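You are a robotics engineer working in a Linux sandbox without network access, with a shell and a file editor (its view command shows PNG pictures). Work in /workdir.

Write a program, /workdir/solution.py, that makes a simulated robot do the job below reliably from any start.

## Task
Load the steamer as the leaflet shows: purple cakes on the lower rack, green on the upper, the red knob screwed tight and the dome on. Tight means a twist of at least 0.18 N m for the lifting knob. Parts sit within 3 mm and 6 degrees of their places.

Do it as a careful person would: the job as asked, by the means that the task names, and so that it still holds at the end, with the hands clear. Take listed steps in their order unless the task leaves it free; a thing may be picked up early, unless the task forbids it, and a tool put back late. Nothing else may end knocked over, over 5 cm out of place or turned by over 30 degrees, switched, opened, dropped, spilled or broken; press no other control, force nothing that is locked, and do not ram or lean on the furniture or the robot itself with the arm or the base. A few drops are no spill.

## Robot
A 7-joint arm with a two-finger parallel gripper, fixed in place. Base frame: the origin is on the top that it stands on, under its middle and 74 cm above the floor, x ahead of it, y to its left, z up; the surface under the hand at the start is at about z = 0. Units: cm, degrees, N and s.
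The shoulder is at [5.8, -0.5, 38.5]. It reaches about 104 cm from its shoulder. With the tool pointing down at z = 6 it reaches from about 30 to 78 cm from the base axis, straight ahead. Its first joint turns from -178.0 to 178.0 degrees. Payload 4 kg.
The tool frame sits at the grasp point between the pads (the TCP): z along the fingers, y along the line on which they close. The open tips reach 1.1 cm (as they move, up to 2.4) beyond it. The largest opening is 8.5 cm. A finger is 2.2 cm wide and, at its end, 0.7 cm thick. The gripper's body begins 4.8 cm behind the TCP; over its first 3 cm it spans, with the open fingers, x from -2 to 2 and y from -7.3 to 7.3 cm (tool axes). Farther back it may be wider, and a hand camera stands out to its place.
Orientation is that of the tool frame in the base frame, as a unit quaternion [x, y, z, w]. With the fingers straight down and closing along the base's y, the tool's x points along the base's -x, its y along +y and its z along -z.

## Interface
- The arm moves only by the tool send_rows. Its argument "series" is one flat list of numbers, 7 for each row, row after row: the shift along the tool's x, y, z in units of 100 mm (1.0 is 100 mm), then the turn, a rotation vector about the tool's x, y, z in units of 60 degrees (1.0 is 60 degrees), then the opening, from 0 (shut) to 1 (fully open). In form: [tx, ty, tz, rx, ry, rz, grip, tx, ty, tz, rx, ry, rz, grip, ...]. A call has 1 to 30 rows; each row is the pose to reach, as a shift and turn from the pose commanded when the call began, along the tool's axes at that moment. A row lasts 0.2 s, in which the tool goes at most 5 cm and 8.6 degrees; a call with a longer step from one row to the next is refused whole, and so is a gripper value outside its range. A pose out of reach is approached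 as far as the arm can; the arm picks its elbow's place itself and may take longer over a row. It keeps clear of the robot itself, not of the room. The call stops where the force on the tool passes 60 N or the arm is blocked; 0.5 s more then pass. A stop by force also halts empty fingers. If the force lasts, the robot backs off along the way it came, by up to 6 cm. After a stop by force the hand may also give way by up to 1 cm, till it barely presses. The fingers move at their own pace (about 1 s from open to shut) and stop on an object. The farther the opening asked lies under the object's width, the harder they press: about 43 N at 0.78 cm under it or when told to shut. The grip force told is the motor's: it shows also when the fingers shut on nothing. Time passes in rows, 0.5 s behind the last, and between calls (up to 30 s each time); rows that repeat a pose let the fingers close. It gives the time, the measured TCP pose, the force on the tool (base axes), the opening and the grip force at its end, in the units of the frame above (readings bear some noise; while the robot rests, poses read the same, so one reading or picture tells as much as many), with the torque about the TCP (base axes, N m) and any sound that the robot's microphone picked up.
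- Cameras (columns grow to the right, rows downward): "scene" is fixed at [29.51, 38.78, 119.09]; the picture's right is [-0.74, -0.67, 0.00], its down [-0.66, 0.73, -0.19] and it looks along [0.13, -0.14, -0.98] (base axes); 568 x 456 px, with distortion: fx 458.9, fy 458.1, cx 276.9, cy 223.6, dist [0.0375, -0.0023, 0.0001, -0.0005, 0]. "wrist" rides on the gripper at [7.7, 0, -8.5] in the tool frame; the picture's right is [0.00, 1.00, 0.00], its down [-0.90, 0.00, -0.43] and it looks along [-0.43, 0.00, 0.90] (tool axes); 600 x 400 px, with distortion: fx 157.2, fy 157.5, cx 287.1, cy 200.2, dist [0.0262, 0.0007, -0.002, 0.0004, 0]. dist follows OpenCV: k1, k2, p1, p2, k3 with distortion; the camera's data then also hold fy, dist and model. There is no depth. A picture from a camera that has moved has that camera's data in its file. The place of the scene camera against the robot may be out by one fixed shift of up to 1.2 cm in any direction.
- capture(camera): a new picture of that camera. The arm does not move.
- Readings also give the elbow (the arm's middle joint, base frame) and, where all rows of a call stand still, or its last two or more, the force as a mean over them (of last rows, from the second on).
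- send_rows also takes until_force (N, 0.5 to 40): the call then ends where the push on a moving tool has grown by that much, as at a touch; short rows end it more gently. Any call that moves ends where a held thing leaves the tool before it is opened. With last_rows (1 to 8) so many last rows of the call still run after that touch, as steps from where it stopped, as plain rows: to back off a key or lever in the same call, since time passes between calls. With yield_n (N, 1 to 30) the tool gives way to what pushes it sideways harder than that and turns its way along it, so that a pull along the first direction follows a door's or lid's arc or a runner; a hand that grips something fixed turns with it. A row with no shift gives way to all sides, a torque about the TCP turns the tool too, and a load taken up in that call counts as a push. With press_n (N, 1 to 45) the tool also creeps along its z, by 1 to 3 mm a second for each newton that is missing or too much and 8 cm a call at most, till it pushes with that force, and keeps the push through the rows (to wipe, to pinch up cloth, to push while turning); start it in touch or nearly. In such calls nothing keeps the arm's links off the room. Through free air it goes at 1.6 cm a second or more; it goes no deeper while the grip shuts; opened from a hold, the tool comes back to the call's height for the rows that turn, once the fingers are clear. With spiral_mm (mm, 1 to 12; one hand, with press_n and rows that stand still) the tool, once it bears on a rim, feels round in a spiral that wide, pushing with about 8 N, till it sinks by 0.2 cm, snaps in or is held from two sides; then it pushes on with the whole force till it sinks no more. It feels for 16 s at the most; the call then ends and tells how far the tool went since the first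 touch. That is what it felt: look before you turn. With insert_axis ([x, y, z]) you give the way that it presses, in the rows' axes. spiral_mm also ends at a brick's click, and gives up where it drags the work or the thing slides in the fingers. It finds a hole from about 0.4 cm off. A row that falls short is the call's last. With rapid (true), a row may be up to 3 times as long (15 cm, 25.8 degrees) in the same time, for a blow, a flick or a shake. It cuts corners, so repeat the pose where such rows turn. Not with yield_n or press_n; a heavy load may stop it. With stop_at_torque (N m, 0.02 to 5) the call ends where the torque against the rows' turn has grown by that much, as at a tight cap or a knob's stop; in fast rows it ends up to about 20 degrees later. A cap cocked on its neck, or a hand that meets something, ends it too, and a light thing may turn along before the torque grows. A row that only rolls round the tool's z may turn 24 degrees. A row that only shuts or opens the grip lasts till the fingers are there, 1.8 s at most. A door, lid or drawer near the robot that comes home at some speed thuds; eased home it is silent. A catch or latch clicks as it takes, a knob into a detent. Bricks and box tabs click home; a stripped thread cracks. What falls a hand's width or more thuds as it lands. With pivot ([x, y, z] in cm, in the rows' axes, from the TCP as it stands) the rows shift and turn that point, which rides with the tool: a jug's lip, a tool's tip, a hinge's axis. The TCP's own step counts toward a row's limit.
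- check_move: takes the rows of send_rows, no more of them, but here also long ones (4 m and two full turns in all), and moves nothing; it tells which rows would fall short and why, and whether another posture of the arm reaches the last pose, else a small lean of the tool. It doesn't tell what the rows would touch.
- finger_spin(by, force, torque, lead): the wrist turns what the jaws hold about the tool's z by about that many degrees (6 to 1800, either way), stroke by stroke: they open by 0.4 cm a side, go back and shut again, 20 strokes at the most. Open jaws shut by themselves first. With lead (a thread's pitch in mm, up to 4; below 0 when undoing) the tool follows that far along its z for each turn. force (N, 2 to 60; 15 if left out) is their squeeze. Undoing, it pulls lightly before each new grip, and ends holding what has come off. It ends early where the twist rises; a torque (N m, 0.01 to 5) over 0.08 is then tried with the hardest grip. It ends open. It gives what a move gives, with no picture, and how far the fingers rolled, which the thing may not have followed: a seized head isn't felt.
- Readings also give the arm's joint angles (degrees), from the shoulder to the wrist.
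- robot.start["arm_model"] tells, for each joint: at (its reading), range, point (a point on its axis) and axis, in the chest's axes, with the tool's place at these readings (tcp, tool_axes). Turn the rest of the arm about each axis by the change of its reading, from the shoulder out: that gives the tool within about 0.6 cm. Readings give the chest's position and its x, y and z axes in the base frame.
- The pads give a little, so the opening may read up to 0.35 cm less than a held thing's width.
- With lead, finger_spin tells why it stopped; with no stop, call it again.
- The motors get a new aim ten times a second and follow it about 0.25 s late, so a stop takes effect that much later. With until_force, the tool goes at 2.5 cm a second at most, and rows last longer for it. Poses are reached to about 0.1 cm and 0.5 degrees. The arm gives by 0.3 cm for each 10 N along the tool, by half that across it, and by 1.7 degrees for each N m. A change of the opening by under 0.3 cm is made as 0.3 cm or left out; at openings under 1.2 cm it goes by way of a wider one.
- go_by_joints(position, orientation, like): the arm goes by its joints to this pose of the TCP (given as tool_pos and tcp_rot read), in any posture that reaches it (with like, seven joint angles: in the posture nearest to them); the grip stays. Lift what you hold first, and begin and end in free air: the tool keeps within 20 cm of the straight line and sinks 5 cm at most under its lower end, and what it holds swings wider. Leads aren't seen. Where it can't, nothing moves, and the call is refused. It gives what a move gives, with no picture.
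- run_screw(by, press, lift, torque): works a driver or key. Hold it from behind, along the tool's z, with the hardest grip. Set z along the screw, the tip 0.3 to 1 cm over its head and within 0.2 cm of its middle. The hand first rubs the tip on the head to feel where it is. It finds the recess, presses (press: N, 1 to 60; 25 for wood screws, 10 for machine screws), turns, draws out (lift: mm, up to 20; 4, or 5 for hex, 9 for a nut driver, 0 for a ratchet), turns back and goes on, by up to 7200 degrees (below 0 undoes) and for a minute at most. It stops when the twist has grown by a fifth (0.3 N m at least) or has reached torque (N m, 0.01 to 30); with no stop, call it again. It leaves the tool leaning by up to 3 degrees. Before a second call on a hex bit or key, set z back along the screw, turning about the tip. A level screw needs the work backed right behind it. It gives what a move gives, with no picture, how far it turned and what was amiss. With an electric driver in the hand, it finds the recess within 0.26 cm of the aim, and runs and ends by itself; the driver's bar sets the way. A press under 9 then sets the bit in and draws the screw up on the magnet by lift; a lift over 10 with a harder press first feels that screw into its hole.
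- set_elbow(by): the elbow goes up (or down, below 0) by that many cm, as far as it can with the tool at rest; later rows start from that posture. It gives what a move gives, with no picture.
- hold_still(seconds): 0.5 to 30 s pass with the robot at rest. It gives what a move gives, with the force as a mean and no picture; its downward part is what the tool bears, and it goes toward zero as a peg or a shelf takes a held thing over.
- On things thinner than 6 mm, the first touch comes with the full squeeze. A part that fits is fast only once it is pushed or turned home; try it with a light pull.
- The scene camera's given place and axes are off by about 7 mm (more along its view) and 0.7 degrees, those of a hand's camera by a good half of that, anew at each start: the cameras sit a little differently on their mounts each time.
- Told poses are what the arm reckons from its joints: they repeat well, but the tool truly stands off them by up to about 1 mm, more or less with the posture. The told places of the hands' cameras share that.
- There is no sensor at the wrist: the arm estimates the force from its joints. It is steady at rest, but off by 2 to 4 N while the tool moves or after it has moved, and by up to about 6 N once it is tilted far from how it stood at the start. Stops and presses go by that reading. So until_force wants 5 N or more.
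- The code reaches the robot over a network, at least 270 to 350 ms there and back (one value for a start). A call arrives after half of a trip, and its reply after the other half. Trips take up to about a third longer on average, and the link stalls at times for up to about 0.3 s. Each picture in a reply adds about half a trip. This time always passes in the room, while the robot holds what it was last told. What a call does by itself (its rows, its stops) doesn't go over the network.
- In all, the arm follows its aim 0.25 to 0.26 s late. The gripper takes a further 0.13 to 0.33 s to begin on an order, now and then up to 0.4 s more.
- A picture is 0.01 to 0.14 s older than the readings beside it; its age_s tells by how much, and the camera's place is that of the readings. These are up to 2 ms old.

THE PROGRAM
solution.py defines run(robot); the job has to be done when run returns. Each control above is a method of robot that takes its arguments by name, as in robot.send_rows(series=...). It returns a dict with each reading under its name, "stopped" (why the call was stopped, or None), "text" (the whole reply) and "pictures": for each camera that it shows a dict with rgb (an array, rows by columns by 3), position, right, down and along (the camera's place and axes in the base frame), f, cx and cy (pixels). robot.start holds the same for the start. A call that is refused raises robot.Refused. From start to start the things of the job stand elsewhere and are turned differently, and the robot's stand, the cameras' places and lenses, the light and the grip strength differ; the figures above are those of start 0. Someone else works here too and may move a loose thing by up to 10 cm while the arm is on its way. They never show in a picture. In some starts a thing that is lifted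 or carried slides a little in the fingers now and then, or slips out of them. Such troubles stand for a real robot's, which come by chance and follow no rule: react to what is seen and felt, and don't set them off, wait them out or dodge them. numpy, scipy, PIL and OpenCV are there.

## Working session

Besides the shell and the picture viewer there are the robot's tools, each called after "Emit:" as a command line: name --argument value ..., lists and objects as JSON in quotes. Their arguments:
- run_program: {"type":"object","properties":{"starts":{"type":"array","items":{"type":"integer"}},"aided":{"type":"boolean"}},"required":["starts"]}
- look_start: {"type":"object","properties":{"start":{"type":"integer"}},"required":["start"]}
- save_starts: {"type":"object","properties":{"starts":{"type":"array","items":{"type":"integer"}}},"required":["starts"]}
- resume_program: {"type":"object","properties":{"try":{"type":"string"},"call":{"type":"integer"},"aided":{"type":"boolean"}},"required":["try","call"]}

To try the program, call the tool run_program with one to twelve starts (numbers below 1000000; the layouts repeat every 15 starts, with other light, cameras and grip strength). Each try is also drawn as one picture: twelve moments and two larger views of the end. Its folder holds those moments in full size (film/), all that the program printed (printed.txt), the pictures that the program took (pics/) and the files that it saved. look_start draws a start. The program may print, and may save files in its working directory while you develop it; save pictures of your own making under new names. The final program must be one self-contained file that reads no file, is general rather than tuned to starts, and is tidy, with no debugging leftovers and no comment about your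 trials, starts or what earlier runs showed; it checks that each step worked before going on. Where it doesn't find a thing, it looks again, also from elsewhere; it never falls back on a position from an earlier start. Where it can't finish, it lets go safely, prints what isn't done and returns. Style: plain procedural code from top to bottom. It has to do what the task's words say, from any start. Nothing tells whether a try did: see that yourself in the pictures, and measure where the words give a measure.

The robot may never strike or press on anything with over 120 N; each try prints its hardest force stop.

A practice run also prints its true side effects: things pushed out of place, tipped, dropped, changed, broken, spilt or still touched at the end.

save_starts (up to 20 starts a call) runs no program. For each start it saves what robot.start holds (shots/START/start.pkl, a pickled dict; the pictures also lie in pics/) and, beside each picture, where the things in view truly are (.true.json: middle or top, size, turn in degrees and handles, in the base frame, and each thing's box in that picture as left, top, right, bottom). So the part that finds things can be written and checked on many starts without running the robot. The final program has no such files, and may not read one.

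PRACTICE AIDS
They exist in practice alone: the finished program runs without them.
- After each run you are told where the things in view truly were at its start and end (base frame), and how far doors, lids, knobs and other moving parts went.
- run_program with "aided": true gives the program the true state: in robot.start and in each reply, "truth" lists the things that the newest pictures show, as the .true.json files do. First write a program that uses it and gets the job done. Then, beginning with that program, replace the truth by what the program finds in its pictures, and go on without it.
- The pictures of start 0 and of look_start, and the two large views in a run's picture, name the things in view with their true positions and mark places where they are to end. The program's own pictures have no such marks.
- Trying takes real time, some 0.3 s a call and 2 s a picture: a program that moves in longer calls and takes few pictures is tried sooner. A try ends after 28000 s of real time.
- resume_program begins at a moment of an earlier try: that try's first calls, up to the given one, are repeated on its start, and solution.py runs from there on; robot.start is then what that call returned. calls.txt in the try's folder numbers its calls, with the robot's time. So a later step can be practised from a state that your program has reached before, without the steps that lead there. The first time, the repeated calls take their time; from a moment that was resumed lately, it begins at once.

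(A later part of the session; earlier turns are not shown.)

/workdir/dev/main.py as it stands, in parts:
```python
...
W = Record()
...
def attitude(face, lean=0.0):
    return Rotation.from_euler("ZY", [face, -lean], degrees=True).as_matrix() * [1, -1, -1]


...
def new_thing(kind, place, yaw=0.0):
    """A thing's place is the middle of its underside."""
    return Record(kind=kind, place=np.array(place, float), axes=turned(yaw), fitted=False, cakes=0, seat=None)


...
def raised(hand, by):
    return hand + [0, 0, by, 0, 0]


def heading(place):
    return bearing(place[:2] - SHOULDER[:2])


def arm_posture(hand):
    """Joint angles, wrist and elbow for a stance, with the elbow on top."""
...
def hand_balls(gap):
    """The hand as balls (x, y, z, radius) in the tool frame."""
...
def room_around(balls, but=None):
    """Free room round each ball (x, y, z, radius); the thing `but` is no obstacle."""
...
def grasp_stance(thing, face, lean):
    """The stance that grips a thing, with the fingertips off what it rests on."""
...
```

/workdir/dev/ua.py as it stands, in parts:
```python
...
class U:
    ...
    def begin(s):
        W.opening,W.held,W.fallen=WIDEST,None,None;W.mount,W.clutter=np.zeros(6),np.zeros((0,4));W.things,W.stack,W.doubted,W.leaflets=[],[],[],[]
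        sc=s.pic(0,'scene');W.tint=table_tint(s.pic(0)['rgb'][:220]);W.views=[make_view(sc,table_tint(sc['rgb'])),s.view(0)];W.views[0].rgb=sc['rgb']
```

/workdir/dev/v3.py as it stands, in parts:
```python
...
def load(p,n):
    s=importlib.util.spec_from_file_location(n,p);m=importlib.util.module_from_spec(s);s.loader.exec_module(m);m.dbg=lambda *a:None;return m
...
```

```bash
cd /workdir; cat dev/src/e_survey*; cat dev/ua.py; cat dev/mk.sh
```

```text
# ---------------------------------------------------------------- the survey

def find_walls(views):
    """Take walls to stand all along the table's outline, except where the floor shows beyond it."""
    W.table, W.walls = find_table(views), []
    corners = np.c_[W.table, np.zeros(len(W.table))]
    for a, b in zip(corners, np.roll(corners, -1, 0)):
        inward = toward(bearing(b - a) + 90)
        inward *= np.sign(inward @ (corners.mean(0) - a))
        beyond = np.array([np.linspace(a, b, 20) - out * inward for out in (4, 8)])
        if colour_share(views, "floor", beyond)[0].mean() < 0.15:
            W.walls.append(plane(inward, a)[None])


def survey(turn=0):
    """Pictures of the whole table from above, taken only where the hand is known to have room."""
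    views = []
    angles = np.arange(-120, 91, 30) + turn
    posts = [(33, angle, -10) for angle in angles[::-1]] + [(58, angle, 20) for angle in angles]
    for _ in range(2):
        for radius, angle, lean in list(posts):
            for nearer in (0, 6, 12):
                goal = stance(SHOULDER + (radius - nearer) * toward(angle), 31, angle, lean)
                over_table = cv2.pointPolygonTest(W.table.astype(np.float32), tuple(goal[:2]), True) > -4
                if over_table and reachable(goal, 1) and clearance([goal], WIDEST)[0] > 2 and way_to(goal):
                    travel(goal)
                    views.append(look())
                    posts.remove((radius, angle, lean))
                    find_walls(W.views + views)
                    break
    return views


def find_leaflets(views):
    """The leaflets on their stands. A leaflet's place is the middle of its foot, and it leans back along its x."""
    grid = level_grid((45, 0), 90, 1.0)
    paper = colour_share(views, "grey", grid)[0] - colour_share(views, "table", grid)[0]
    x, y = np.meshgrid(*[np.arange(-28, 29)] * 2)
    best, yaws = np.full(paper.shape, -1.0), np.zeros(paper.shape)
    for yaw in range(0, 360, 3):
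        back, side = x * toward(yaw)[0] + y * toward(yaw)[1], abs(y * toward(yaw)[0] - x * toward(yaw)[1])
        areas = [(1, (back > 0) & (back < 3) & (side < 20.5)), (1, (back > 0) & (back < 12) & (side < 19)),
                 (-1, (back < 0) & (back > -2) & (side < 20.5)), (-1, (abs(back - 1) < 2) & (abs(side - 23) < 1.5))]
        score = cv2.filter2D(paper, -1, np.mean([sign * area / area.sum() for sign, area in areas], 0))
        best, yaws = np.maximum(best, score), np.where(score > best, yaw, yaws)
    leaflets = []
    for place, score in peaks(best, grid, 3, 35):
        if score > 0.56:
            yaw = yaws.flat[np.linalg.norm(grid - place, axis=-1).argmin()]
            guesses = [new_thing("leaflet", place + side * toward(yaw + 90), yaw) for side in (-5, -2.5, 0, 2.5, 5)]
            leaflets.append(best_of(fit(views, guess, (2, 2, 0, 0, 0, 3), (10, 8, 6, 4, 3, 2), mount_spread=(0.2, 0.2))
                                    for guess in guesses))
    return leaflets


def find_clutter(views):
    """Posts for all that stands on the table and is not known; each is as high as the views leave possible."""
    grid = level_grid((45, 0), 75, 1.5)
    solid, tops = on_table(grid, 2.5), np.zeros(grid.shape[:2])
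    for z in np.arange(0.5, 14, 1.5):
        share, count = colour_share(views, "table", grid + z * UP)
        solid &= (count > 0.9) & (share < 0.12)
        if z > 4:
            solid &= colour_share(views, "floor", grid + z * UP)[0] < 0.5
        tops[solid] = z + 1.5
    W.clutter = np.c_[grid[..., :2].reshape(-1, 2), np.full(tops.size, 1.2), tops.ravel()][tops.ravel() > 0]


def take_stock(views):
    """Find the leaflets and the parts that are not in the steamer yet; gives the kinds that are missing."""
    W.leaflets = leaflets = find_leaflets(views)
    corners = np.array([(x, y, z) for x, z in ((-1, 0), (-1, 1), (14.5, 27.5), (19, 0)) for y in (-22, 22)])
    W.things, missing = list(W.stack), []
    views = without(views, [leaflet.place + corners @ leaflet.axes.T for leaflet in leaflets])
    views = without(views, [body_points(thing) for thing in W.stack])
    grid = level_grid((45, 0), 75, 0.5)
    for kind, number, least in KIT:
        free = on_table(grid, 2)
        for thing in W.things:
            taken = radius_of(thing.kind) + (2.1 if thing.kind == "pan" else 0.6)
            free &= np.linalg.norm(grid - at(thing.place, 0), axis=-1) > taken
        remote = 0.002 * np.linalg.norm(grid - W.things[0].place, axis=-1) if W.things else 0 * free
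        doubts = sum(np.linalg.norm(grid - thing.place, axis=-1) < 3 for thing in W.doubted if thing.kind == kind)
        scores = evidence(views, kind, grid) * free * (1 - remote) * 0.75 ** doubts
        number -= sum(thing.kind == kind for thing in W.stack)
        for place, score in peaks(scores, grid, number, 1.8 * radius_of(kind)):
            if score < 0.9 * least:
                missing.append(kind)
                continue
            W.things.append(new_thing(kind, place))
            if kind in ("pan", "dome"):
                views = without(views, [body_points(W.things[-1])])
    if "pan" not in missing and not W.stack and leaflets:
        pan = W.things[0]
        pan.axes = min(leaflets, key=lambda leaflet: apart(leaflet.place, pan.place)).axes @ turned(-90)
    find_clutter(without(views, [thing.place + (body_points(thing) - thing.place) * 1.25 for thing in W.things]))
    return missing


def search_table():
    """Survey the table, and again from other places while parts are missing."""
    views = []
    for turn in (0, 15):
        views += survey(turn)
        if not take_stock(views):
            break
    return views


def viewpoint(target, face, back, z, choices=(0,)):
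    """A free stance, about this far behind a target and near this face, from which the camera sees it."""
    for turn in choices:
        for rise, nearer in ((0, 0), (4, 0), (0, 5), (4, 5), (4, -4), (4, 10), (9, 0)):
            hand = stance(target - back * toward(face + turn) - nearer * toward(heading(target)), z + rise, face + turn)
            if (abs(to_polar(hand)[3]) < 160 and reachable(hand, 0.5)
                    and clearance([hand], W.opening, None, W.held and W.held.load)[0] > 1.0 and way_to(hand)):
                return hand
    return None


def views_round(thing, posts):
    """Views of a thing from several sides; posts are (face against the thing's heading, distance behind it, height)."""
    views = []
    for turn, back, z in posts:
        hand = viewpoint(thing.place, heading(thing.place) + turn, back, z, (0, -0.3 * turn))
        if hand is not None:
            travel(hand)
            views.append(past_held(look()))
    return views


def sightings(thing, views):
    """The places near a thing where the views show one of its kind, the likeliest first."""
    grid = level_grid(thing.place, 14, 0.25) + thing.place[2] * UP
    score = evidence(views, thing.kind, grid) * (1 - 0.015 * np.linalg.norm(grid - thing.place, axis=-1))
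    for other in W.things:
        if other is not thing and (other not in W.stack or thing not in W.stack):
            least = radius_of(other.kind) + (2.1 if other.kind == "pan" else 0)
            score *= np.linalg.norm(grid - at(other.place, thing.place[2]), axis=-1) > least
    return [place for place, best in peaks(score, grid, 3, 1.8 * radius_of(thing.kind)) if best > 0.3]


def relocate(thing, views):
    """Move a thing to where the views show one of its kind near by; tells whether they do."""
    places = sightings(thing, views)
    if places:
        thing.place = places[0]
    return bool(places)


def fit_mount(views, rack):
    """Fit the hand camera's mounting error to views of a rack; tells whether that worked."""
    for along in (0, 0.9, -0.9):  # the camera's place is least sure along its view
        W.mount = np.array([0, 0, along, 0, 0, 0.0])
        if relocate(rack, views):
            found = fit_any_yaw(views, rack, (1, 1, 0, 0, 0, 10), 72,
                                reaches=(12, 10, 8, 6, 4, 3, 2, 2), mount_spread=(0.6, 0.6))
            dbg("calibrate", len(views), found.place, found.mount, found.quality)
            if found.quality > 0.7:
                W.mount = found.mount
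                return True
    W.mount = np.zeros(6)
    return False


def calibrate():
    """Find how the hand camera sits on its mount, from views of a rack from all round."""
    posts = [(-120, 3, 14), (-80, 3, 7), (-30, 5, 18), (0, 4, 8), (40, 3, 13), (80, 3, 7), (120, 3, 14)]
    for _ in range(2):
        for rack in sorted(loose("rack"), key=lambda rack: abs(apart(rack.place, SHOULDER) - 50)):
            views = views_round(rack, posts)
            if len(views) < 4:
                continue
            if fit_mount(views, rack):
                return
            relocate(rack, views[-2:])
    raise Trouble("the hand camera could not be calibrated")


def loose(kind):
    return [thing for thing in W.things if thing.kind == kind and thing not in W.stack]


from off import *
_a=np.arctan2(0.4316,0.9021);CAM=np.c_[[0,1,0],[-np.cos(_a),0,-np.sin(_a)],[-np.sin(_a),0,np.cos(_a)]]
class U:
    "offline views of a try that has no log"
    def __init__(s,d):
        s.d=d=glob.glob(f'/workdir/runs/{d}*')[0]
        s.ns=sorted(int(os.path.basename(f).split('_')[0]) for f in glob.glob(d+'/pics/*_wrist.png'))
    def pic(s,n,cam='wrist'):
        f=f'{s.d}/pics/{n:03d}_{cam}';j=json.load(open(f+'.json'));j['rgb']=cv2.imread(f+'.png')[:,:,::-1].copy();return j
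    def view(s,n,gap=8.53):
        p=s.pic(n);A=Rotation.from_matrix(np.c_[p['right'],p['down'],p['along']]).as_matrix()@CAM.T
        W.reading={'tool_pos':np.array(p['position'])-A@[7.7,0,-8.5],'tcp_rot':Rotation.from_matrix(A).as_quat(),'finger_gap':gap,'joint angles':[0]*7}
        v=hand_view(p);v.rgb=p['rgb'];v.n=n;return v
    def begin(s):
        W.opening,W.held,W.fallen=WIDEST,None,None;W.mount,W.clutter=np.zeros(6),np.zeros((0,4));W.things,W.stack,W.doubted,W.leaflets=[],[],[],[]
        sc=s.pic(0,'scene');W.tint=table_tint(s.pic(0)['rgb'][:220]);W.views=[make_view(sc,table_tint(sc['rgb'])),s.view(0)];W.views[0].rgb=sc['rgb']
#!/bin/bash
cd /workdir; cat dev/src/*.py > dev/main.py
if [ "$1" = clean ]; then grep -v '^\s*dbg(' dev/main.py | sed -e :a -e '/^\n*$/{$d;N;ba' -e '}' > solution.py; else cat dev/main.py dev/dbg.py > solution.py; fi
python3 -m py_compile solution.py; wc -l solution.py
python3 - <<'F'
import ast,builtins
t=ast.parse(open('/workdir/solution.py').read());A=list(ast.walk(t))
fn={n.name for n in A if isinstance(n,(ast.FunctionDef,ast.ClassDef))}
st={n.id for n in A if isinstance(n,ast.Name) and isinstance(n.ctx,ast.Store)}
defs=fn|st|{a.arg for a in A if isinstance(a,ast.arg)}|set(dir(builtins))|{(a.asname or a.name) for n in A if isinstance(n,(ast.Import,ast.ImportFrom)) for a in n.names}|{h.name for h in A if isinstance(h,ast.ExceptHandler)}
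used={n.id for n in A if isinstance(n,ast.Name) and isinstance(n.ctx,ast.Load)}
print('undefined',used-defs,'unused',(fn|st)-used-{'run','__init__','__getattr__','_'})
for f in t.body:
    if isinstance(f,ast.FunctionDef):
        N=list(ast.walk(f));s={n.id for n in N if isinstance(n,ast.Name) and isinstance(n.ctx,ast.Store)}|{a.arg for a in N if isinstance(a,ast.arg)}
        u=s-{n.id for n in N if isinstance(n,ast.Name) and isinstance(n.ctx,ast.Load)}-{'_'}
        if u: print(f.name,u)
F
```

```bash
cd /workdir; cat dev/src/c_find*; cat dev/src/z_run*; cd dev; time python3 w1.py
```

```text
# ---------------------------------------------------------------- finding things

def ring_filter(inner, outer, step):
    line = np.arange(-int(outer / step), int(outer / step) + 1) * step
    radius = np.hypot(*np.meshgrid(line, line))
    ring = ((radius >= inner) & (radius <= outer)).astype(np.float32)
    return ring / ring.sum()


def spot_score(views, grid, colour, z, core, inner, outer, strict):
    """For each grid point, how well a spot of a colour shows round it, with little of it in the ring outside."""
    points, step = grid + z * UP, grid[0, 1, 0] - grid[0, 0, 0]
    disc, ring = ring_filter(0, core, step), ring_filter(inner, outer, step)
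    total, weights = 0, 0
    for view in views:
        pixels = project(view, points)
        seen = sample(view.clear, pixels)
        match = seen * sample(view.colours[colour], pixels)
        hit, inside = cv2.filter2D(match, -1, disc), cv2.filter2D(seen, -1, disc)
        spill, around = cv2.filter2D(match, -1, ring), cv2.filter2D(seen, -1, ring)
        sight = camera(view)[0] - points
        steepness = sight[..., 2] / np.linalg.norm(sight, axis=-1)
        weight = ramp(inside, 0.4, 0.9) * ramp(around, 0.1, 0.4) * steepness ** 4
        total = total + weight * (hit / (inside + 1e-3) - strict * spill / (around + 1e-3))
        weights = weights + weight
    return total / (weights + 0.04)


def evidence(views, kind, grid):
    """For each grid point, how much the views look as if a thing of this kind stood there (up to 1)."""
    return np.mean([spot_score(views, grid, *spot) for spot in SPOTS[kind]], 0)


def peaks(score, grid, count, spacing):
    """The best few places of a score map, with their scores."""
    score, found = score.copy(), []
    for _ in range(count):
        best = np.unravel_index(score.argmax(), score.shape)
        away = np.linalg.norm(grid - grid[best], axis=-1)
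        weight = np.maximum(score - 0.8 * score[best], 0) * (away < spacing / 2) + 1e-9 * (away == 0)
        found.append(((grid * weight[..., None]).sum((0, 1)) / weight.sum(), float(score[best])))
        score[away < spacing] = -1
    return found


def on_table(grid, margin):
    mask = np.zeros(grid.shape[:2], np.uint8)
    step = grid[0, 1, 0] - grid[0, 0, 0]
    cv2.fillConvexPoly(mask, np.round((W.table - grid[0, 0, :2]) / step).astype(np.int32), 1)
    return (cv2.distanceTransform(mask, cv2.DIST_L2, 3) * step > margin) & (block_distance(grid + 8 * UP, PLATE) > -1)


def hide(view, points, margin):
    """Mark the outline of some points as hidden in a view."""
    origin, axes = camera(view)
    points = ((points[:, None] + points) / 2).reshape(-1, 3) if len(points) < 12 else points
    points = points[(points - origin) @ axes[:, 2] > 0.3]
    if len(points) < 3:
        return
    outline = cv2.convexHull(np.round(project(view, points)).astype(np.int32))
    cv2.fillConvexPoly(view.clear, outline, 0)
    if margin:
        cv2.polylines(view.clear, [outline], True, 0, 2 * margin)


def without(views, bodies):
    """Copies of views in which some bodies, each given by points, are marked as hiding what is behind."""
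    copies = [copy_of(view, clear=view.clear.copy()) for view in views]
    for view in copies:
        for points in bodies:
            hide(view, points, 2)
    return copies


# ---------------------------------------------------------------- measuring by edges

def solids_of(kind):
    return [np.vstack([circle(r, z, 48) for r, z in solid]) for solid in SOLIDS[kind]]


def shape(thing):
    """The convex parts whose outlines show, lowest first, each with 1 (a body), -1 (a hole) or 0 (a bright line)."""
    if thing.kind == "leaflet":
        return [(np.array([(x, y, z) for x, z in ((0, 0.4), (14.9, 26.2)) for y in (-21, 21)]), 1)]
    if thing.kind == "pan":
        handle = np.array([(x, y, z) for x in (9, 12.2) for y in (-2.25, 2.25) for z in (3.1, 3.6)])
        return [(handle, 1), (handle * [-1, 1, 1], 1), (circle(10.3, 4.45, 90), 1)]
    if thing.kind == "rack":
        cakes = [hole - SUNK * UP + solids_of("green cake")[1] for hole in HOLES[:thing.cakes]]
        return ([(circle(8.37, 0.15, 90), 1)] + [(hole + circle(2.05, 0.15, 36), -1) for hole in HOLES[thing.cakes:]]
                + [(points, 1) for points in solids_of("rack")[1:] + cakes])
    parts = [(points, 1) for points in solids_of(thing.kind)]
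    if thing.kind == "dome":
        parts.insert(1, (circle(9.37, 0.75, 90), 0))
    if "cake" in thing.kind:
        parts.append((np.array([(x, y, z) for x in (-0.9, 0.9) for y in (-0.17, 0.17) for z in (3.77, 3.85)]), 1))
    return parts


def outline(view, parts, place, axes, mount):
    """Rows of (point in the thing's frame, pixel, normal in the picture, is it a line) along the visible outline."""
    rows = np.zeros((0, 8))
    for points, sign in parts if (view.origin - place) @ axes[:, 2] > 0 else parts[::-1]:
        pixels = project(view, place + points @ axes.T, mount)
        corners = cv2.convexHull(pixels.astype(np.float32), returnPoints=False)[:, 0]
        ring = np.c_[points, pixels][np.r_[corners, corners[0]]]
        sides = np.diff(ring, axis=0)
        lengths = np.hypot(sides[:, 3], sides[:, 4]) + 1e-9
        normals = np.c_[sides[:, 4], -sides[:, 3]] / lengths[:, None]
        rows = rows[((rows[:, None, 3:5] - ring[:-1, 3:]) * normals).sum(-1).max(1) > 1]
        run = np.r_[0, np.cumsum(lengths)]
        steps = np.arange(0.5, run[-1], 1.5)
        k = np.searchsorted(run, steps) - 1
        spots = ring[k, :3] + sides[k, :3] * ((steps - run[k]) / lengths[k])[:, None]
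        pixels = project(view, place + spots @ axes.T, mount)
        rows = np.vstack([rows, np.c_[spots, pixels, (sign or 1) * normals[k], np.full(len(k), sign == 0)]])
    return rows[sample(view.clear, rows[None, :, 3:5])[0] > 0.99] if len(rows) else rows


def snap(view, rows, reach):
    """Move outline pixels to the best edge or line within reach; those without one are dropped."""
    if not len(rows):
        return rows
    steps = np.arange(-reach - 0.5, reach + 0.51, 0.5)

    def across(image, offset):
        return sample(image, rows[:, None, 3:5] + (steps + offset)[:, None] * rows[:, None, 5:7])

    edge = np.linalg.norm(across(view.smooth, 0.5) - across(view.smooth, -0.5), axis=2)
    line = (2 * across(view.smooth, 0) - across(view.smooth, -2) - across(view.smooth, 2)).mean(2)
    onto_table = np.maximum(across(view.colours["table"], 2) - across(view.colours["table"], -1), 0)[:, 1:-1]
    strength = np.where(rows[:, 7:], line, edge)
    before, here, after = strength[:, :-2], strength[:, 1:-1], strength[:, 2:]
    crest = (here >= before) & (here > after) & (here > 0.35)
    merit = crest * here * (1 + 6 * onto_table) * np.exp(-0.5 * (steps[1:-1] / reach) ** 2)
    best = np.arange(len(rows)), merit.argmax(1)
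    offset = steps[1:-1] + 0.25 * (before - after) / np.minimum(before - 2 * here + after, -1e-6)
    return np.c_[rows[:, :3], rows[:, 3:5] + offset[best][:, None] * rows[:, 5:7], rows[:, 5:]][crest[best]]


def fit(views, thing, spread, reaches=(4, 3, 2, 2), face=0.0, mount_spread=(0, 0)):
    """A copy of the thing, moved so that its outline lies on the pictures' edges.

    The spread tells how far it may be off along and about the axes of a level frame turned to the face.
    The copy's quality is the share of its outline that has an edge under it.
    """
    parts, frame = shape(thing), turned(face)
    spread = np.r_[spread, np.repeat(mount_spread, 3), 0.2]  # the last lets bright things look a little larger
    free = np.diag(spread)[spread > 0]

    def state(u):
        x = u @ free
        turn = Rotation.from_rotvec(frame @ x[3:6], degrees=True).as_matrix()
        return thing.place + frame @ x[:3], turn @ thing.axes, W.mount + x[6:12], x[12]

    def misses(u):
        place, axes, mount, swell = state(u)
        pixels = [project(view, place + rows[:, :3] @ axes.T, mount) for view, rows in zip(views, edges)]
        rows = np.vstack(edges)
        return ((np.vstack(pixels) - rows[:, 3:5]) * rows[:, 5:7]).sum(1) + swell

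    u = np.zeros(len(free))
    for reach in reaches:
        lines = [outline(view, parts, *state(u)[:3]) for view in views]
        edges = [snap(view, rows, reach) for view, rows in zip(views, lines)]
        for _ in range(3):
            miss = misses(u)
            slopes = np.array([misses(u + 1e-3 * unit) - miss for unit in np.eye(len(u))]) / 1e-3
            weighted = slopes / (1 + (4 * miss / reach) ** 2)
            u = u - np.linalg.solve(weighted @ slopes.T + np.eye(len(u)), weighted @ miss + u)
    place, axes, mount, _ = state(u)
    quality = (abs(misses(u)) < 0.7).sum() / (sum(map(len, lines)) + 5)
    return copy_of(thing, place=place, axes=axes, mount=mount, quality=quality)


def best_of(fits):
    return max(fits, key=lambda found: found.quality)


def fit_any_yaw(views, thing, spread, period, **options):
    """The best of the fits that begin at yaws all round."""
    guesses = [new_thing(thing.kind, thing.place, yaw) for yaw in np.arange(0, period, 9)]
    rough = best_of(fit(views, guess, spread, (5, 3)) for guess in guesses)
    return fit(views, rough, spread, **options)


def strip_direction(view, cake):
    """The direction of the yellow strip on a cake."""
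    grid = level_grid((0, 0), 1, 0.05)
    grid = grid[np.linalg.norm(grid, axis=-1) < 0.95]
    colours = sample(view.smooth, project(view, cake.place + (grid + 3.8 * UP) @ cake.axes.T)[None])[0]
    yellow = colours @ ([1, 0, -1] if "purple" in cake.kind else [1, -0.6, -0.4])
    yellow -= np.median(yellow)
    weight = ramp(yellow / (yellow.max() + 1e-3), 0.35, 0.7) + 1e-9
    along = np.linalg.eigh(np.cov(grid[:, :2].T, aweights=weight))[1][:, 1]
    return bearing(cake.axes[:, :2] @ along)


# ---------------------------------------------------------------- the job

def find_steamer():
    """Survey the table, calibrate the hand camera and measure the pan."""
    W.stack = []
    views = search_table()
    calibrate()
    if "pan" in take_stock(views):
        raise Trouble("no pan is to be seen")
    W.stack = [W.things[0]]
    measure_pan()


def persist(step, *details):
    """Do a step; after trouble, clear the hand, find out how things stand and go on with the step."""
    for attempt in range(7):
        try:
            if attempt:
                all_known = bool(W.held)
                clear_hand()
                if W.fallen:
                    all_known, W.fallen = recover(W.fallen), None
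                if not all_known:
                    set_fingers(WIDEST)
                    search_table()
            return step(*details)
        except (Trouble, W.robot.Refused) as trouble:
            print(f"Trouble: {trouble}.")
            dbg("TROUBLE", trouble)
    raise Trouble("a step failed again and again")


def give_up():
    """Leave the hand empty and clear; a thing that has no free spot is lowered till it rests, and let go there."""
    for attempt in range(3):
        try:
            if attempt and W.held:
                lower_to(0, 0.5)
                let_go(GRIPS[W.held.kind][3])
            return clear_hand()
        except (Trouble, W.robot.Refused) as trouble:
            print(f"Trouble: {trouble}.")


def run(robot):
    start = robot.start
    W.robot, W.reading, W.opening, W.held, W.fallen = robot, start, WIDEST, None, None
    W.mount, W.clutter = np.zeros(6), np.zeros((0, 4))
    W.things, W.stack, W.doubted, W.leaflets = [], [], [], []
    scene, wrist = start["pictures"]["scene"], start["pictures"]["wrist"]
    W.tint = table_tint(wrist["rgb"][:220])
    W.views = [make_view(scene, table_tint(scene["rgb"])), hand_view(wrist)]
    find_walls(W.views)

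    steps = [("finding the steamer", find_steamer)]
    for level, kind, z, yaw in (("lower", "purple cake", 1.6, 0), ("upper", "green cake", 7.0, 36)):
        steps += [(f"{level} spacer", load_spacer, z), (f"{level} rack", load_rack, z + 3.1, yaw)]
        steps += [(f"{kind} {index + 1}", load_cake, kind, index) for index in range(5)]
    steps += [("red knob", screw_knob), ("dome", put_dome)]
    try:
        shift(stance(hand_now(), 31, *hand_now()[3:]))
        while steps:
            persist(*steps[0][1:])
            steps.pop(0)
        print("The steamer is loaded.")
    except (Trouble, robot.Refused) as trouble:
        print(f"Stopped: {trouble}. Not done: {', '.join(step[0] for step in steps)}.")
        give_up()
[-0.49 -0.2  -0.69 -0.1   0.65 -0.48]
[102.16  14.88   0.  ] 97.3001053094953
[]
clutter [[103.5  33.    1.2   3.5]
 [105.   33.    1.2   2. ]
 [103.5  34.5   1.2   2. ]
 [105.   34.5   1.2   2. ]]
[(array([74.6 , -2.36,  0.  ]), np.float64(-44.61724373089118))] [array([[  0.77,  -0.64,  -0.  , -11.28]]), array([[  1.,   0.,   0., -22.]]), array([[  0.7 ,   0.71,   0.  , -24.69]]), array([[ -0.2 ,   0.98,   0.  , -72.17]]), array([[ -0.71,   0.7 ,   0.  , -73.41]]), array([[  -1.  ,    0.09,    0.  , -115.25]]), array([[  -0.96,   -0.27,    0.  , -124.3 ]])]
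seen 45  77.4/ 0.7  76.1/ 0.4  75.7/ 0.3  76.1/-1.0  77.4/-2.2  79.5/-3.1 z 3.0 nod 35
seen 50  76.1/ 0.4  74.7/ 0.0  74.2/-0.1  74.7/-1.5  76.1/-2.9  78.4/-3.6 z 2.9 nod 28
seen 55  75.1/ 0.1  73.6/-0.3  73.0/-0.4  73.6/-2.0  75.1/-3.6  77.6/-4.2 z 2.9 nod 13
seen 60  74.4/-0.1  72.8/-0.6  72.2/-0.7  72.8/-2.4  74.4/-4.1  77.1/-4.8 z 2.8 nod 1
seen 65  74.1/-0.2  72.3/-0.8  71.7/-1.1  72.3/-2.8  74.1/-4.5  76.8/-5.3 z 2.6 nod -8
seen 70  74.0/-1.0  72.2/-1.0  71.6/-1.5  72.2/-3.2  74.0/-4.9  76.9/-5.7 z 2.5 nod -16
seen 75  74.3/-1.0  72.4/-1.1  71.8/-1.9  72.4/-3.6  74.3/-5.3  77.2/-6.4 z 2.4 nod -23
seen 80  74.9/-1.0  73.0/-1.2  72.3/-2.3  73.0/-4.0  74.9/-5.8  77.9/-7.0 z 2.3 nod -27
true 45  77.9/ 0.9  76.6/ 0.5  76.1/ 0.3  76.6/-1.2  77.9/-2.1  80.0/-3.6 z 3.0 nod 35
true 50  76.6/ 0.6  75.2/ 0.2  74.7/-0.1  75.2/-1.7  76.6/-2.9  78.9/-4.0 z 2.9 nod 28
true 55  75.6/ 0.3  74.0/-0.1  73.5/-0.6  74.0/-2.2  75.6/-3.6  78.1/-4.5 z 2.9 nod 20
true 60  74.9/ 0.1  73.2/-0.4  72.7/-1.0  73.2/-2.7  74.9/-4.2  77.6/-5.0 z 2.8 nod 4
true 65  74.5/-0.1  72.8/-0.6  72.2/-1.4  72.8/-3.2  74.5/-4.7  77.3/-5.6 z 2.6 nod -6
true 70  74.5/-1.0  72.6/-1.0  72.0/-1.8  72.6/-3.6  74.5/-5.1  77.4/-6.2 z 2.5 nod -14
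true 75  74.7/-1.0  72.9/-1.0  72.2/-2.3  72.9/-4.0  74.7/-5.4  77.7/-6.8 z 2.4 nod -20
true 80  75.3/-1.0  73.4/-1.0  72.8/-2.7  73.4/-4.5  75.3/-5.7  78.3/-7.5 z 2.3 nod -24
real	0m12.052s
user	0m11.666s
sys	0m0.647s
```

```bash
cd /workdir; cat dev/src/g_job*
```

```text
# ---------------------------------------------------------------- the steamer

def racks():
    return [thing for thing in W.stack if thing.kind == "rack"]


def settle(thing):
    """Take a thing to be in its seat."""
    thing.place, thing.axes = thing.seat, turned(yaw_of(thing))
    W.stack.append(thing)
    if "cake" in thing.kind:
        racks()[-1].cakes += 1


def unsettle():
    """Take the last thing to be out of its seat again; gives it."""
    if "cake" in W.stack[-1].kind:
        racks()[-1].cakes -= 1
    return W.stack.pop()


def astray(why):
    """The last thing is not in its seat, so it has to be looked for."""
    W.fallen = unsettle()
    raise Trouble(why)


def past_held(view):
    """A view with the held thing marked as hiding what is behind."""
    return without([view], [body_points(carried())] if W.held else [])[0]


def handle_yaw(views, pan):
    """The yaw, within a quarter turn of the pan's present one, at which its dark handles show."""
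    yaws = yaw_of(pan) + np.arange(-90, 90, 2)
    pads = np.array([(x, y, 3.6) for x in (-11.7, -11.1, 11.1, 11.7) for y in np.linspace(-2, 2, 9)])
    points = np.array([pan.place + pads @ turned(yaw).T for yaw in yaws])
    return yaws[(colour_share(views, "black", points)[0] - colour_share(views, "table", points)[0]).mean(1).argmax()]


def measure_pan():
    """Measure the pan from all round; what is in it goes with it."""
    pan = W.stack[0]
    for _ in range(3):
        before = copy_of(pan)
        high = [body_points(thing) for thing in W.stack[1:] if thing.place[2] > 8]
        views = views_round(pan, [(turn, -6 if high else 4, 19.5 if high else 18.5) for turn in (-130, -45, 45, 130)])
        if not views:
            break
        rims = without(views, high)
        found = fit(rims, pan, (1, 1, 0, 0, 0, 0), (8, 6, 4))
        found = fit(rims, new_thing("pan", found.place, handle_yaw(rims, found)), (1, 1, 0, 0, 0, 3))
        dbg("pan", len(views), found.place, yaw_of(found), found.quality)
        if found.quality > 0.5:
            pan.place, pan.axes = found.place, found.axes
        elif not high:
            relocate(pan, views[-2:])
        turn = pan.axes @ before.axes.T
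        for thing in W.stack[1:]:
            thing.place, thing.axes = pan.place + turn @ (thing.place - before.place), turn @ thing.axes
        if found.quality > 0.5:
            return
    raise Trouble("the pan cannot be measured")


def inspect(face, ahead=0.0):
    """Look into the steamer, and make sure of its place and of its top rack's yaw; gives the view.

    With an empty hand the camera stands over the rod, or so far ahead of it.
    """
    pan, held = W.stack[0], W.held
    top = racks()[-1] if racks() else pan
    back = max(7.5, radius_of(held.kind) + 4) if held else 7.5 - ahead
    height = ROD + 1.8 + (held.grip_place[2] if held else 2.4)
    for first in (True, False):
        hand = viewpoint(pan.place, face, back, height, sorted(FACES, key=abs))
        if hand is None:
            raise Trouble("there is no room to look into the steamer")
        travel(hand)
        view = past_held(look())
        turns = (0, -6, 6) if first or top is pan or top.cakes else range(-36, 36, 6)
        guesses = [copy_of(top, axes=turned(turn) @ top.axes) for turn in turns]
        found = best_of(fit([view], guess, (0.2, 0.2, 0, 0, 0, 3)) for guess in guesses)
        top.quality = found.quality
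        dbg("inspect", top.kind, found.place, found.place - top.place, tilt_of(found), wrap(yaw_of(found) - yaw_of(pan), 72) * (top is not pan), found.quality)
        if found.quality > 0.3 and apart(found.place, pan.place) < 0.3:
            if top is not pan:
                top.axes = found.axes
            break
        if first:
            measure_pan()
    return view


def room_at_hole(index, face):
    """The room that the hand has to go down to a hole of the top rack and open there."""
    column = [stance(seat_of(index), seat_of(index)[2] + rise, face) for rise in (3.9, 6, 8, 11)]
    return clearance(column, 5.6).min() if reachable(column[0], 0.5) else -1


def over_rod(face, z):
    """Bring the held thing over the rod, where its seat is at a height."""
    inspect(face)
    W.held.seat = at(W.stack[0].place, z)
    travel(holding(at(W.stack[0].place, ROD + 1.8), face))
    trust_grip()
    shift(holding(at(W.stack[0].place, ROD + 0.7), face), 0.5)


def feel_for_hole(width):
    note(W.robot.send_rows(series=rows_for([hand_now()] * 2), press_n=6, spiral_mm=width))


def slide_on_rod(face, z):
    """Thread the held thing on the rod, feeling for the bore where it catches, and lower it toward its seat's height.

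    It goes no lower than keeps the gripper's body off the rod's top.
    """
    over_rod(face, z)
    low = max(z + 0.1, ROD - 4.7 - W.held.grip_place[2])
    for _ in range(5):
        touched = carried().place[2] > ROD - 2 and lower_to(ROD - 2.2, 0.2) or lower_to(low, 0.6)
        if not touched or carried().place[2] < low + 0.4:
            return
        feel_for_hole(4 if carried().place[2] > ROD - 0.6 else 2)
        if carried().place[2] < low + 0.4:
            return
    raise Trouble(f"the {W.held.kind} does not go on the rod")


def leave(opening):
    """Let go of the held thing, which has reached its seat, and lift the hand out of the steamer."""
    thing, W.held = carried(), None
    settle(thing)
    set_fingers(opening)
    shift(stance(hand_now(), max(ROD + 4.2, hand_now()[2] + 4), *hand_now()[3:]), 1.5)


def load_spacer(z):
    pan = W.stack[0]
    if W.stack[-1].kind != "spacer":
        take("spacer")
        slide_on_rod(heading(pan.place), z)
        leave(3.2)
    view = inspect(heading(pan.place))
    dark = colour_share([view], "black", W.stack[-1].place + circle(0.85, 3.1, 24)[None])[0].mean()
    dbg("spacer dark", dark)
    if dark < 0.28:
        astray("the spacer is not in its seat")


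def turn_due(rack):
    """The turn that would bring a rack to the yaw that it is to have in the pan."""
    return wrap(yaw_of(W.stack[0]) + rack.pan_yaw - yaw_of(rack), 72)


def turn_rack():
    """Turn the rack, held on the rod, to its yaw."""
    for _ in range(3):
        check_grip()
        off = turn_due(carried())
        if abs(off) < 0.7:
            return
        shift(hand_now() + [0, 0, 0, off, 0])


def true_rack():
    """Make sure that the top rack has its yaw; if not, turn it by its hub."""
    pan, rack = W.stack[0], racks()[-1]
    seat = at(pan.place, rack.place[2])
    for _ in range(3):
        if abs(turn_due(rack)) < 1.7:
            return
        face = heading(seat) + wrap(yaw_of(rack) - heading(seat), 45)
        hand = stance(seat, max(seat[2] + 3.4, ROD - 4.7), face)
        set_fingers(3.2)
        travel(stance(hand, ROD + 4.2, face))
        grip(rack, hand)
        try:
            turn_rack()
        finally:
            rack.place, rack.axes, W.held = seat, turned(yaw_of(carried() if W.held else rack)), None
        set_fingers(3.2)
        shift(stance(hand_now(), ROD + 4.2, *hand_now()[3:]), 1.5)
        inspect(face)
    raise Trouble("the rack does not stay as it is turned")


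def load_rack(z, yaw):
    pan = W.stack[0]
    if W.stack[-1].kind != "rack":
        rack = take("rack")
        rack.pan_yaw = yaw
        trust_grip()
        face = heading(pan.place)
        slide_on_rod(face + wrap(yaw_of(pan) + yaw - held_yaw() - face, 72), z)
        turn_rack()
        leave(3.2)
    inspect(hand_now()[3])
    if W.stack[-1].quality < 0.25:
        astray("the rack is not in its seat")
    true_rack()


def seat_of(index, turn=0.0):
    """The place of a cake in a hole of the top rack, were that turned by so much."""
    rack = racks()[-1]
    return rack.place + turned(turn) @ rack.axes @ (HOLES[index] - SUNK * UP)


def seat_cake(index, face):
    """Lower the held cake into a hole from above it, with its strip along the pan's handles.

    The rack turns freely on the rod and follows the cup, so the aim lies toward where the hole belongs.
    """
    W.held.seat = seat = seat_of(index, np.clip(turn_due(racks()[-1]), -1.3, 1.3))
    shift(holding(seat + 4.5 * UP, face))
    trust_grip()
    face += wrap(yaw_of(W.stack[0]) - yaw_of(carried()), 180)
    if room_at_hole(index, face) < 0:
        raise Trouble("the cake has turned in the fingers")
    shift(holding(seat + 2.2 * UP, face))
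    if lower_to(seat[2] + 0.4, 0.3) and carried().place[2] > seat[2] + 0.8:
        raise Trouble("the cake does not go into its hole")
    leave(5.6)


def load_cake(kind, index):
    pan, rack = W.stack[0], racks()[-1]
    faces = heading(pan.place) + np.arange(-160, 161, 2)
    faces = faces[np.convolve([room_at_hole(index, face) > 0.1 for face in faces], np.ones(5), "same") > 4.5]

    def faces_for(yaw):
        """The free faces that turn a cake, held with this yaw, along the pan's handles; the easiest first."""
        fitting = faces[abs(wrap(yaw_of(pan) - yaw - faces, 180)) <= 1]
        return sorted(fitting, key=lambda face: abs(face - heading(pan.place)))

    if rack.cakes == index:
        take(kind, lambda yaw: bool(faces_for(yaw)))
        face = faces_for(held_yaw())[0]
        inspect(face)
        W.held.seat = seat_of(index)
        travel(holding(at(seat_of(index), ROD + 1.8), face))
        seat_cake(index, face)
    for limit in (4, 4.5, 5):
        cake, face = W.stack[-1], hand_now()[3]
        view = inspect(face, max(0, (seat_of(index) - pan.place) @ toward(face) - 2.5))
        found = fit_cake(view, copy_of(cake, place=seat_of(index)), (0.3, 0.3, 0.1, 0, 0, 5))
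        off = wrap(yaw_of(found) + turn_due(rack) - yaw_of(pan), 180)
        dbg("seated", found.place - seat_of(index), off, found.quality)
        shown = colour_share([view], kind.split()[0], seat_of(index) + circle(1.5, 3.3, 24)[None])[0].mean()
        dbg("shown", shown)
        if found.quality + 0.2 * shown < 0.4 or apart(found.place, seat_of(index)) > 0.3:
            astray("the cake does not sit in its hole")
        true_rack()
        if abs(off) < limit:
            return
        face = min(faces, key=lambda face: abs(wrap(face - hand_now()[3])))
        cake.place, cake.axes = seat_of(index), turned(yaw_of(pan) + off - turn_due(rack))
        hand = raised(grasp_stance(cake, face, 0), 0.45)
        set_fingers(5.6)
        travel(stance(hand, ROD + 4.2, face))
        grip(cake, hand)
        unsettle()
        shift(raised(hand, 2), 0.5)
        seat_cake(index, face)
    raise Trouble("the cake does not stay as it is turned")


def holds_fast():
    """Pull lightly on the held thing; tells whether it stays where it is."""
    low = hand_now()[2]
    for _ in range(6):
        note(W.robot.send_rows(series=rows_for([raised(hand_now(), 0.15)] * 2)))
        dbg("pull", hand_now()[2] - low, W.reading["contact_force"])
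        if hand_now()[2] > low + 0.16 or W.reading["contact_force"][2] < -5.5:
            break
    return hand_now()[2] <= low + 0.16


def start_thread():
    """Set the held knob on the rod and give it a part of a turn, till a light pull shows that the thread has it."""
    for width in (0, 3, 4):
        if not lower_to(ROD - 1.2, 0.1):
            break
        if width:
            feel_for_hole(width)
        start = hand_now()
        dbg("knob at", carried().place)
        note(W.robot.send_rows(series=rows_for([start - [0, 0, 0, turn, 0] for turn in range(5, 41, 5)]), press_n=5))
        if holds_fast():
            return
        shift(raised(start, 0.4))
    raise Trouble("the knob does not find the thread")


def spin_knob():
    """Turn the knob down its thread, two turns at most; tells whether the twist rose to the one asked for."""
    if W.reading["finger_gap"] > 2:
        note(W.robot.finger_spin(by=720, force=15, torque=0.33, lead=1.25))
        W.opening = W.reading["finger_gap"]
    return "twist" in (W.reading["stopped"] or "")


def measure_knob(face):
    """Measure the knob on the rod."""
    knob, view = W.stack[-1], inspect(face)
    guesses = [new_thing("knob", at(W.stack[0].place, z)) for z in (NECK, ROD - 0.2)]
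    found = best_of(fit([view], guess, (0.2, 0.2, 0.4, 0, 0, 0)) for guess in guesses)
    dbg("knob seated", found.place - at(W.stack[0].place, NECK), found.quality)
    if found.quality < 0.5:
        astray("the knob is not on the rod")
    knob.place, knob.axes = found.place, found.axes


def screw_knob():
    face, opening = heading(W.stack[0].place) - 20, GRIPS["knob"][3]
    if W.stack[-1].kind != "knob":
        take("knob")
        over_rod(face, NECK)
        start_thread()
        W.stack.append(let_go(opening))
    else:
        set_fingers(opening)
        measure_knob(face)
        travel(raised(grasp_stance(W.stack[-1], face - 40, 0), 4))
    shift(grasp_stance(W.stack[-1], face - 40, 0), 0.5, guard=10)
    tight = any(spin_knob() for _ in range(5)) and spin_knob()
    set_fingers(opening)
    shift(raised(hand_now(), 4), 1.0)
    measure_knob(face)
    if not tight or W.stack[-1].place[2] > NECK + 0.4:
        raise Trouble("the knob is not screwed tight")
    W.stack[0].place = at(W.stack[-1].place, 0)  # the screwing can nudge the pan


def seat_dome(face):
    """Lower the held dome, from over the pan, on to the ledge inside its rim."""
    pan = W.stack[0]
    W.held.seat = at(pan.place, 3.4)
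    for _ in range(3):
        trust_grip()
        shift(holding(at(pan.place, carried().place[2] - 0.8), face))
        if carried().place[2] > 6:
            lower_to(5.5, 1.0)
        if lower_to(3.0, 0.2) and carried().place[2] > 3.9:
            feel_for_hole(5)
        dbg("dome at", carried().place)
        if carried().place[2] < 3.9:
            return leave(GRIPS["dome"][3])
        shift(raised(hand_now(), 3), 1.0)
    raise Trouble("the dome does not go into the pan")


def put_dome():
    pan = W.stack[0]
    face = heading(pan.place)
    if W.stack[-1].kind != "dome":
        inspect(face - 20)
        take("dome")
        travel(holding(at(pan.place, 16.8), face))
        seat_dome(face)
    dome = W.stack[-1]
    set_fingers(GRIPS["dome"][3])
    travel(raised(grasp_stance(dome, face, 0), 5))
    found = fit([look()], dome, (0.3, 0.3, 0.3, 2, 2, 0))
    dbg("dome seated", found.place - dome.place, tilt_of(found), found.quality)
    if found.quality < 0.25 or np.linalg.norm(found.place - dome.place) > 0.6 or tilt_of(found) > 2.3:
        astray("the dome does not sit in the pan")
    if reachable(raised(hand_now(), 8), 1):
        shift(raised(hand_now(), 8))
```

```bash
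cd /workdir; python3 - <<'F'
import json,glob
for s in (110,125,140):
    fs=glob.glob(f'shots/{s}/pics/*scene*.true.json')
    for f in fs[:1]:
        j=json.load(open(f))
        j=j if isinstance(j,list) else j.get('things',j)
        for t in j:
            n=t.get('name','')
            if 'leaf' in n or 'card' in n or 'green' in n or 'stand' in n: print(s,t)
F
ls runs | tail -30; cat dev/off.py
```

```text
110 {'name': 'green cake cup', 'centre': [62.9, 21.0, 1.9], 'size': [4.7, 4.7, 3.8], 'yaw': 135.0, 'tilt': 0, 'foot_top_z': [0.0, 3.9], 'box': [230, 277, 252, 299]}
110 {'name': 'green cake cup', 'centre': [67.8, 40.7, 1.9], 'size': [4.7, 4.7, 3.8], 'yaw': 129.0, 'tilt': 0, 'foot_top_z': [0.0, 3.9], 'box': [197, 354, 223, 381]}
110 {'name': 'green cake cup', 'centre': [39.7, 13.5, 1.9], 'size': [4.7, 4.7, 3.8], 'yaw': -38.0, 'tilt': 0, 'foot_top_z': [0.0, 3.9], 'box': [332, 252, 353, 272]}
110 {'name': 'green cake cup', 'centre': [23.4, -25.1, 1.9], 'size': [4.7, 4.7, 3.8], 'yaw': 136.0, 'tilt': 0, 'foot_top_z': [0.0, 3.9], 'box': [375, 159, 392, 176]}
110 {'name': 'green cake cup', 'centre': [102.6, 14.7, 1.9], 'size': [4.7, 4.7, 3.8], 'yaw': -73.0, 'tilt': 0, 'foot_top_z': [0.0, 3.9], 'box': [57, 259, 81, 280]}
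125 {'name': 'green cake cup', 'centre': [62.9, 21.0, 1.9], 'size': [4.7, 4.7, 3.8], 'yaw': 135.0, 'tilt': 0, 'foot_top_z': [0.0, 3.9], 'box': [239, 277, 261, 298]}
125 {'name': 'green cake cup', 'centre': [67.8, 40.7, 1.9], 'size': [4.7, 4.7, 3.8], 'yaw': 129.0, 'tilt': 0, 'foot_top_z': [0.0, 3.9], 'box': [213, 366, 236, 389]}
125 {'name': 'green cake cup', 'centre': [39.7, 13.5, 1.9], 'size': [4.7, 4.7, 3.8], 'yaw': -38.0, 'tilt': 0, 'foot_top_z': [0.0, 3.9], 'box': [340, 246, 361, 266]}
125 {'name': 'green cake cup', 'centre': [23.4, -25.1, 1.9], 'size': [4.7, 4.7, 3.8], 'yaw': 136.0, 'tilt': 0, 'foot_top_z': [0.0, 3.9], 'box': [400, 102, 419, 122]}
125 {'name': 'green cake cup', 'centre': [102.6, 14.7, 1.9], 'size': [4.7, 4.7, 3.8], 'yaw': -73.0, 'tilt': 0, 'foot_top_z': [0.0, 3.9], 'box': [69, 249, 91, 269]}
140 {'name': 'green cake cup', 'centre': [62.9, 21.0, 1.9], 'size': [4.7, 4.7, 3.8], 'yaw': 135.0, 'tilt': 0, 'foot_top_z': [0.0, 3.9], 'box': [261, 271, 283, 293]}
140 {'name': 'green cake cup', 'centre': [67.9, 40.6, 1.9], 'size': [4.7, 4.7, 3.8], 'yaw': 129.0, 'tilt': 0, 'foot_top_z': [0.0, 3.9], 'box': [287, 343, 313, 371]}
140 {'name': 'green cake cup', 'centre': [39.7, 13.5, 1.9], 'size': [4.7, 4.7, 3.8], 'yaw': -38.0, 'tilt': 0, 'foot_top_z': [0.0, 3.9], 'box': [330, 224, 350, 242]}
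140 {'name': 'green cake cup', 'centre': [23.3, -25.1, 1.9], 'size': [4.7, 4.7, 3.8], 'yaw': 136.0, 'tilt': 0, 'foot_top_z': [0.0, 3.9], 'box': [305, 147, 319, 162]}
140 {'name': 'green cake cup', 'centre': [102.7, 14.6, 1.9], 'size': [4.7, 4.7, 3.8], 'yaw': -73.0, 'tilt': 0, 'foot_top_z': [0.0, 3.9], 'box': [58, 317, 85, 344]}
035_start165
035_start167
035_start173
035_start178
035_start183
035_start185
036_start200
036_start201
036_start202
036_start203
036_start204
036_start205
036_start206
036_start207
036_start208
036_start209
036_start210
036_start211
037_start212
037_start213
037_start214
037_start215
037_start216
037_start217
037_start218
037_start219
037_start220
037_start221
037_start222
037_start223
import sys,pickle,glob,json,os;sys.path.insert(0,'/workdir/dev')
os.system('cat /workdir/dev/src/*.py > /workdir/dev/main.$$; mv /workdir/dev/main.$$ /workdir/dev/main.py')
import main
from main import *
main.dbg=print
np.set_printoptions(precision=2,suppress=True,linewidth=200)
def things(t): return [] if t is None else (t['things'] if isinstance(t,dict) else t)
class Run:
    def __init__(s,d):
        s.d=d=glob.glob(f'/workdir/runs/{d}*')[0];L=pickle.load(open(d+'/log.pkl','rb'));s.start=L['start'];s.pics=L['pics']
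        files=sorted(f for f in glob.glob(d+'/pics/*.png') if not os.path.basename(f).startswith('000'))
        assert len(files)==len(s.pics),(len(files),len(s.pics))
        s.file=dict(zip(s.pics,files));s.truth={}
        for t in things(s.start.get('truth'))+[t for p in s.pics.values() if 'survey' in p['who'] for t in things(p['truth'])]: s.truth[(t['name'],*t['centre'])]=t
        s.truth=list(s.truth.values())
    def begin(s):
        W.reading,W.opening,W.held=s.start,WIDEST,None;W.mount,W.things,W.stack,W.clutter,W.leaflets=np.zeros(6),[],[],np.zeros((0,4)),[]
        scene,wrist=s.start['pictures']['scene'],s.start['pictures']['wrist'];W.tint=table_tint(wrist['rgb'][:220])
        W.views=[make_view(scene,table_tint(scene['rgb'])),hand_view(wrist)];W.views[0].rgb=scene['rgb'];W.views[1].rgb=wrist['rgb']
    def view(s,n,own=True):
        p=s.pics[n];W.reading=p['reading']
        if own: W.mount=p['mount'];W.tint=p['tint']
        rgb=cv2.imread(s.file[n])[:,:,::-1].copy();v=hand_view(dict(p['pic'],rgb=rgb));v.rgb=rgb;v.truth=things(p['truth']);v.n=n;return v
    def views(s,who,own=True): return [s.view(n,own) for n,p in s.pics.items() if who in p['who']]
def sheet(ims,cols,f='/workdir/dev/a.png'):
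    H=max(i.shape[0] for i in ims);Wd=max(i.shape[1] for i in ims);M=np.zeros((-(-len(ims)//cols)*H,cols*Wd,3),np.uint8)
    for k,im in enumerate(ims): M[k//cols*H:k//cols*H+im.shape[0],k%cols*Wd:k%cols*Wd+im.shape[1]]=im if im.ndim==3 else im[...,None]
    cv2.imwrite(f,M)
```

```bash
cd /workdir/dev; cat > w2.py <<'F'
from ua import *
main.dbg=lambda *a:None
u=U('037_start215');u.begin()
W.things=[];W.walls=[]
W.leaflets=[new_thing('leaflet',(74.6,-2.36,0),-44.6)]
cake=new_thing('green cake',(102.7,14.6,0))
L=W.leaflets[0]
print('cake local',(cake.place-L.place)@L.axes)
for lean,turn in ((55,0),(60,-10),(60,0),(65,-10),(60,10)):
    h=grasp_stance(cake,heading(cake.place)+turn,lean)
    for r in (0,5):
        g=raised(h,r);own=hand_balls(6)
        _,wrist,elbow=arm_posture(g)
        B=np.vstack([np.c_[np.linspace(wrist,elbow,6)[1:],np.full(5,5.5)],np.c_[own[:,:3]@attitude(*g[3:]).T+g[:3],own[:,3]]])
        room=room_around(B,cake);o=np.argsort(room)[:4]
        print(lean,turn,r,[(np.round(own[i-5],1).tolist() if i>4 else 'arm',np.round((B[i,:3]-L.place)@L.axes,1).tolist(),round(room[i],1)) for i in o])
F
python3 w2.py
```

```text
cake local [ 8.1  31.81  0.  ]
55 0 0 [([0.0, 0.0, -11.5, 4.1], [1.8, 23.3, 9.4], np.float64(-0.6)), ([-4.2, 0.0, -10.0, 2.1], [1.1, 22.4, 5.1], np.float64(-0.3)), ([-0.7, 6.2, -7.9, 0.8], [8.2, 21.7, 6.8], np.float64(-0.2)), ([0.7, 6.2, -7.9, 0.8], [8.7, 22.4, 7.9], np.float64(0.4))]
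55 0 5 [([-0.7, 6.2, -7.9, 0.8], [8.2, 21.7, 11.8], np.float64(-0.2)), ([0.7, 6.2, -7.9, 0.8], [8.7, 22.4, 12.9], np.float64(0.4)), ([0.0, 4.4, -8.1, 1.2], [7.0, 22.9, 12.5], np.float64(0.5)), ([-0.7, 6.0, -6.2, 0.8], [8.9, 22.9, 10.9], np.float64(1.0))]
60 -10 0 [([-0.7, 6.2, -7.9, 0.8], [6.2, 21.6, 6.1], np.float64(-0.4)), ([0.7, 6.2, -7.9, 0.8], [6.7, 22.1, 7.3], np.float64(0.1)), ([0.0, 4.4, -8.1, 1.2], [5.1, 23.0, 6.8], np.float64(0.6)), ([-0.7, 6.0, -6.2, 0.8], [7.1, 22.7, 5.3], np.float64(0.8))]
60 -10 5 [([-0.7, 6.2, -7.9, 0.8], [6.2, 21.6, 11.1], np.float64(-0.4)), ([0.7, 6.2, -7.9, 0.8], [6.7, 22.1, 12.3], np.float64(0.1)), ([-0.7, 6.0, -6.2, 0.8], [7.1, 22.7, 10.3], np.float64(0.8)), ([0.0, 4.4, -8.1, 1.2], [5.1, 23.0, 11.8], np.float64(0.9))]
60 0 0 [([0.0, 0.0, -11.5, 4.1], [1.4, 22.9, 8.5], np.float64(-1.0)), ([-4.2, 0.0, -10.0, 2.1], [0.9, 22.2, 4.1], np.float64(-0.7)), ([-0.7, 6.2, -7.9, 0.8], [8.0, 21.4, 6.1], np.float64(-0.5)), ([0.7, 6.2, -7.9, 0.8], [8.4, 22.0, 7.3], np.float64(0.0))]
60 0 5 [([-0.7, 6.2, -7.9, 0.8], [8.0, 21.4, 11.1], np.float64(-0.5)), ([0.7, 6.2, -7.9, 0.8], [8.4, 22.0, 12.3], np.float64(0.0)), ([0.0, 4.4, -8.1, 1.2], [6.7, 22.6, 11.8], np.float64(0.2)), ([-0.7, 6.0, -6.2, 0.8], [8.7, 22.7, 10.3], np.float64(0.7))]
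65 -10 0 [([-0.7, 6.2, -7.9, 0.8], [6.0, 21.4, 5.3], np.float64(-0.6)), ([0.7, 6.2, -7.9, 0.8], [6.4, 21.8, 6.6], np.float64(-0.2)), ([0.0, 4.4, -8.1, 1.2], [4.8, 22.7, 6.1], np.float64(0.3)), ([0.0, 0.0, -11.5, 4.1], [-0.4, 23.8, 7.5], np.float64(0.4))]
65 -10 5 [([-0.7, 6.2, -7.9, 0.8], [6.0, 21.4, 10.3], np.float64(-0.6)), ([0.7, 6.2, -7.9, 0.8], [6.4, 21.8, 11.6], np.float64(-0.2)), ([-0.7, 6.0, -6.2, 0.8], [6.9, 22.5, 9.6], np.float64(0.6)), ([0.0, 4.4, -8.1, 1.2], [4.8, 22.7, 11.1], np.float64(0.6))]
60 10 0 [([0.0, 0.0, -11.5, 4.1], [3.1, 21.8, 8.5], np.float64(-2.8)), ([-4.2, 0.0, -10.0, 2.1], [2.7, 21.1, 4.1], np.float64(-2.2)), ([0.0, 0.0, -15.0, 4.1], [1.7, 19.1, 10.2], np.float64(-0.9)), ([-0.7, 6.2, -7.9, 0.8], [9.8, 21.6, 6.1], np.float64(-0.4))]
60 10 5 [([0.0, 0.0, -11.5, 4.1], [3.1, 21.8, 13.5], np.float64(-0.4)), ([-0.7, 6.2, -7.9, 0.8], [9.8, 21.6, 11.1], np.float64(-0.4)), ([-4.2, 0.0, -10.0, 2.1], [2.7, 21.1, 9.1], np.float64(-0.4)), ([0.0, 4.4, -8.1, 1.2], [8.3, 22.5, 11.8], np.float64(0.1))]
```

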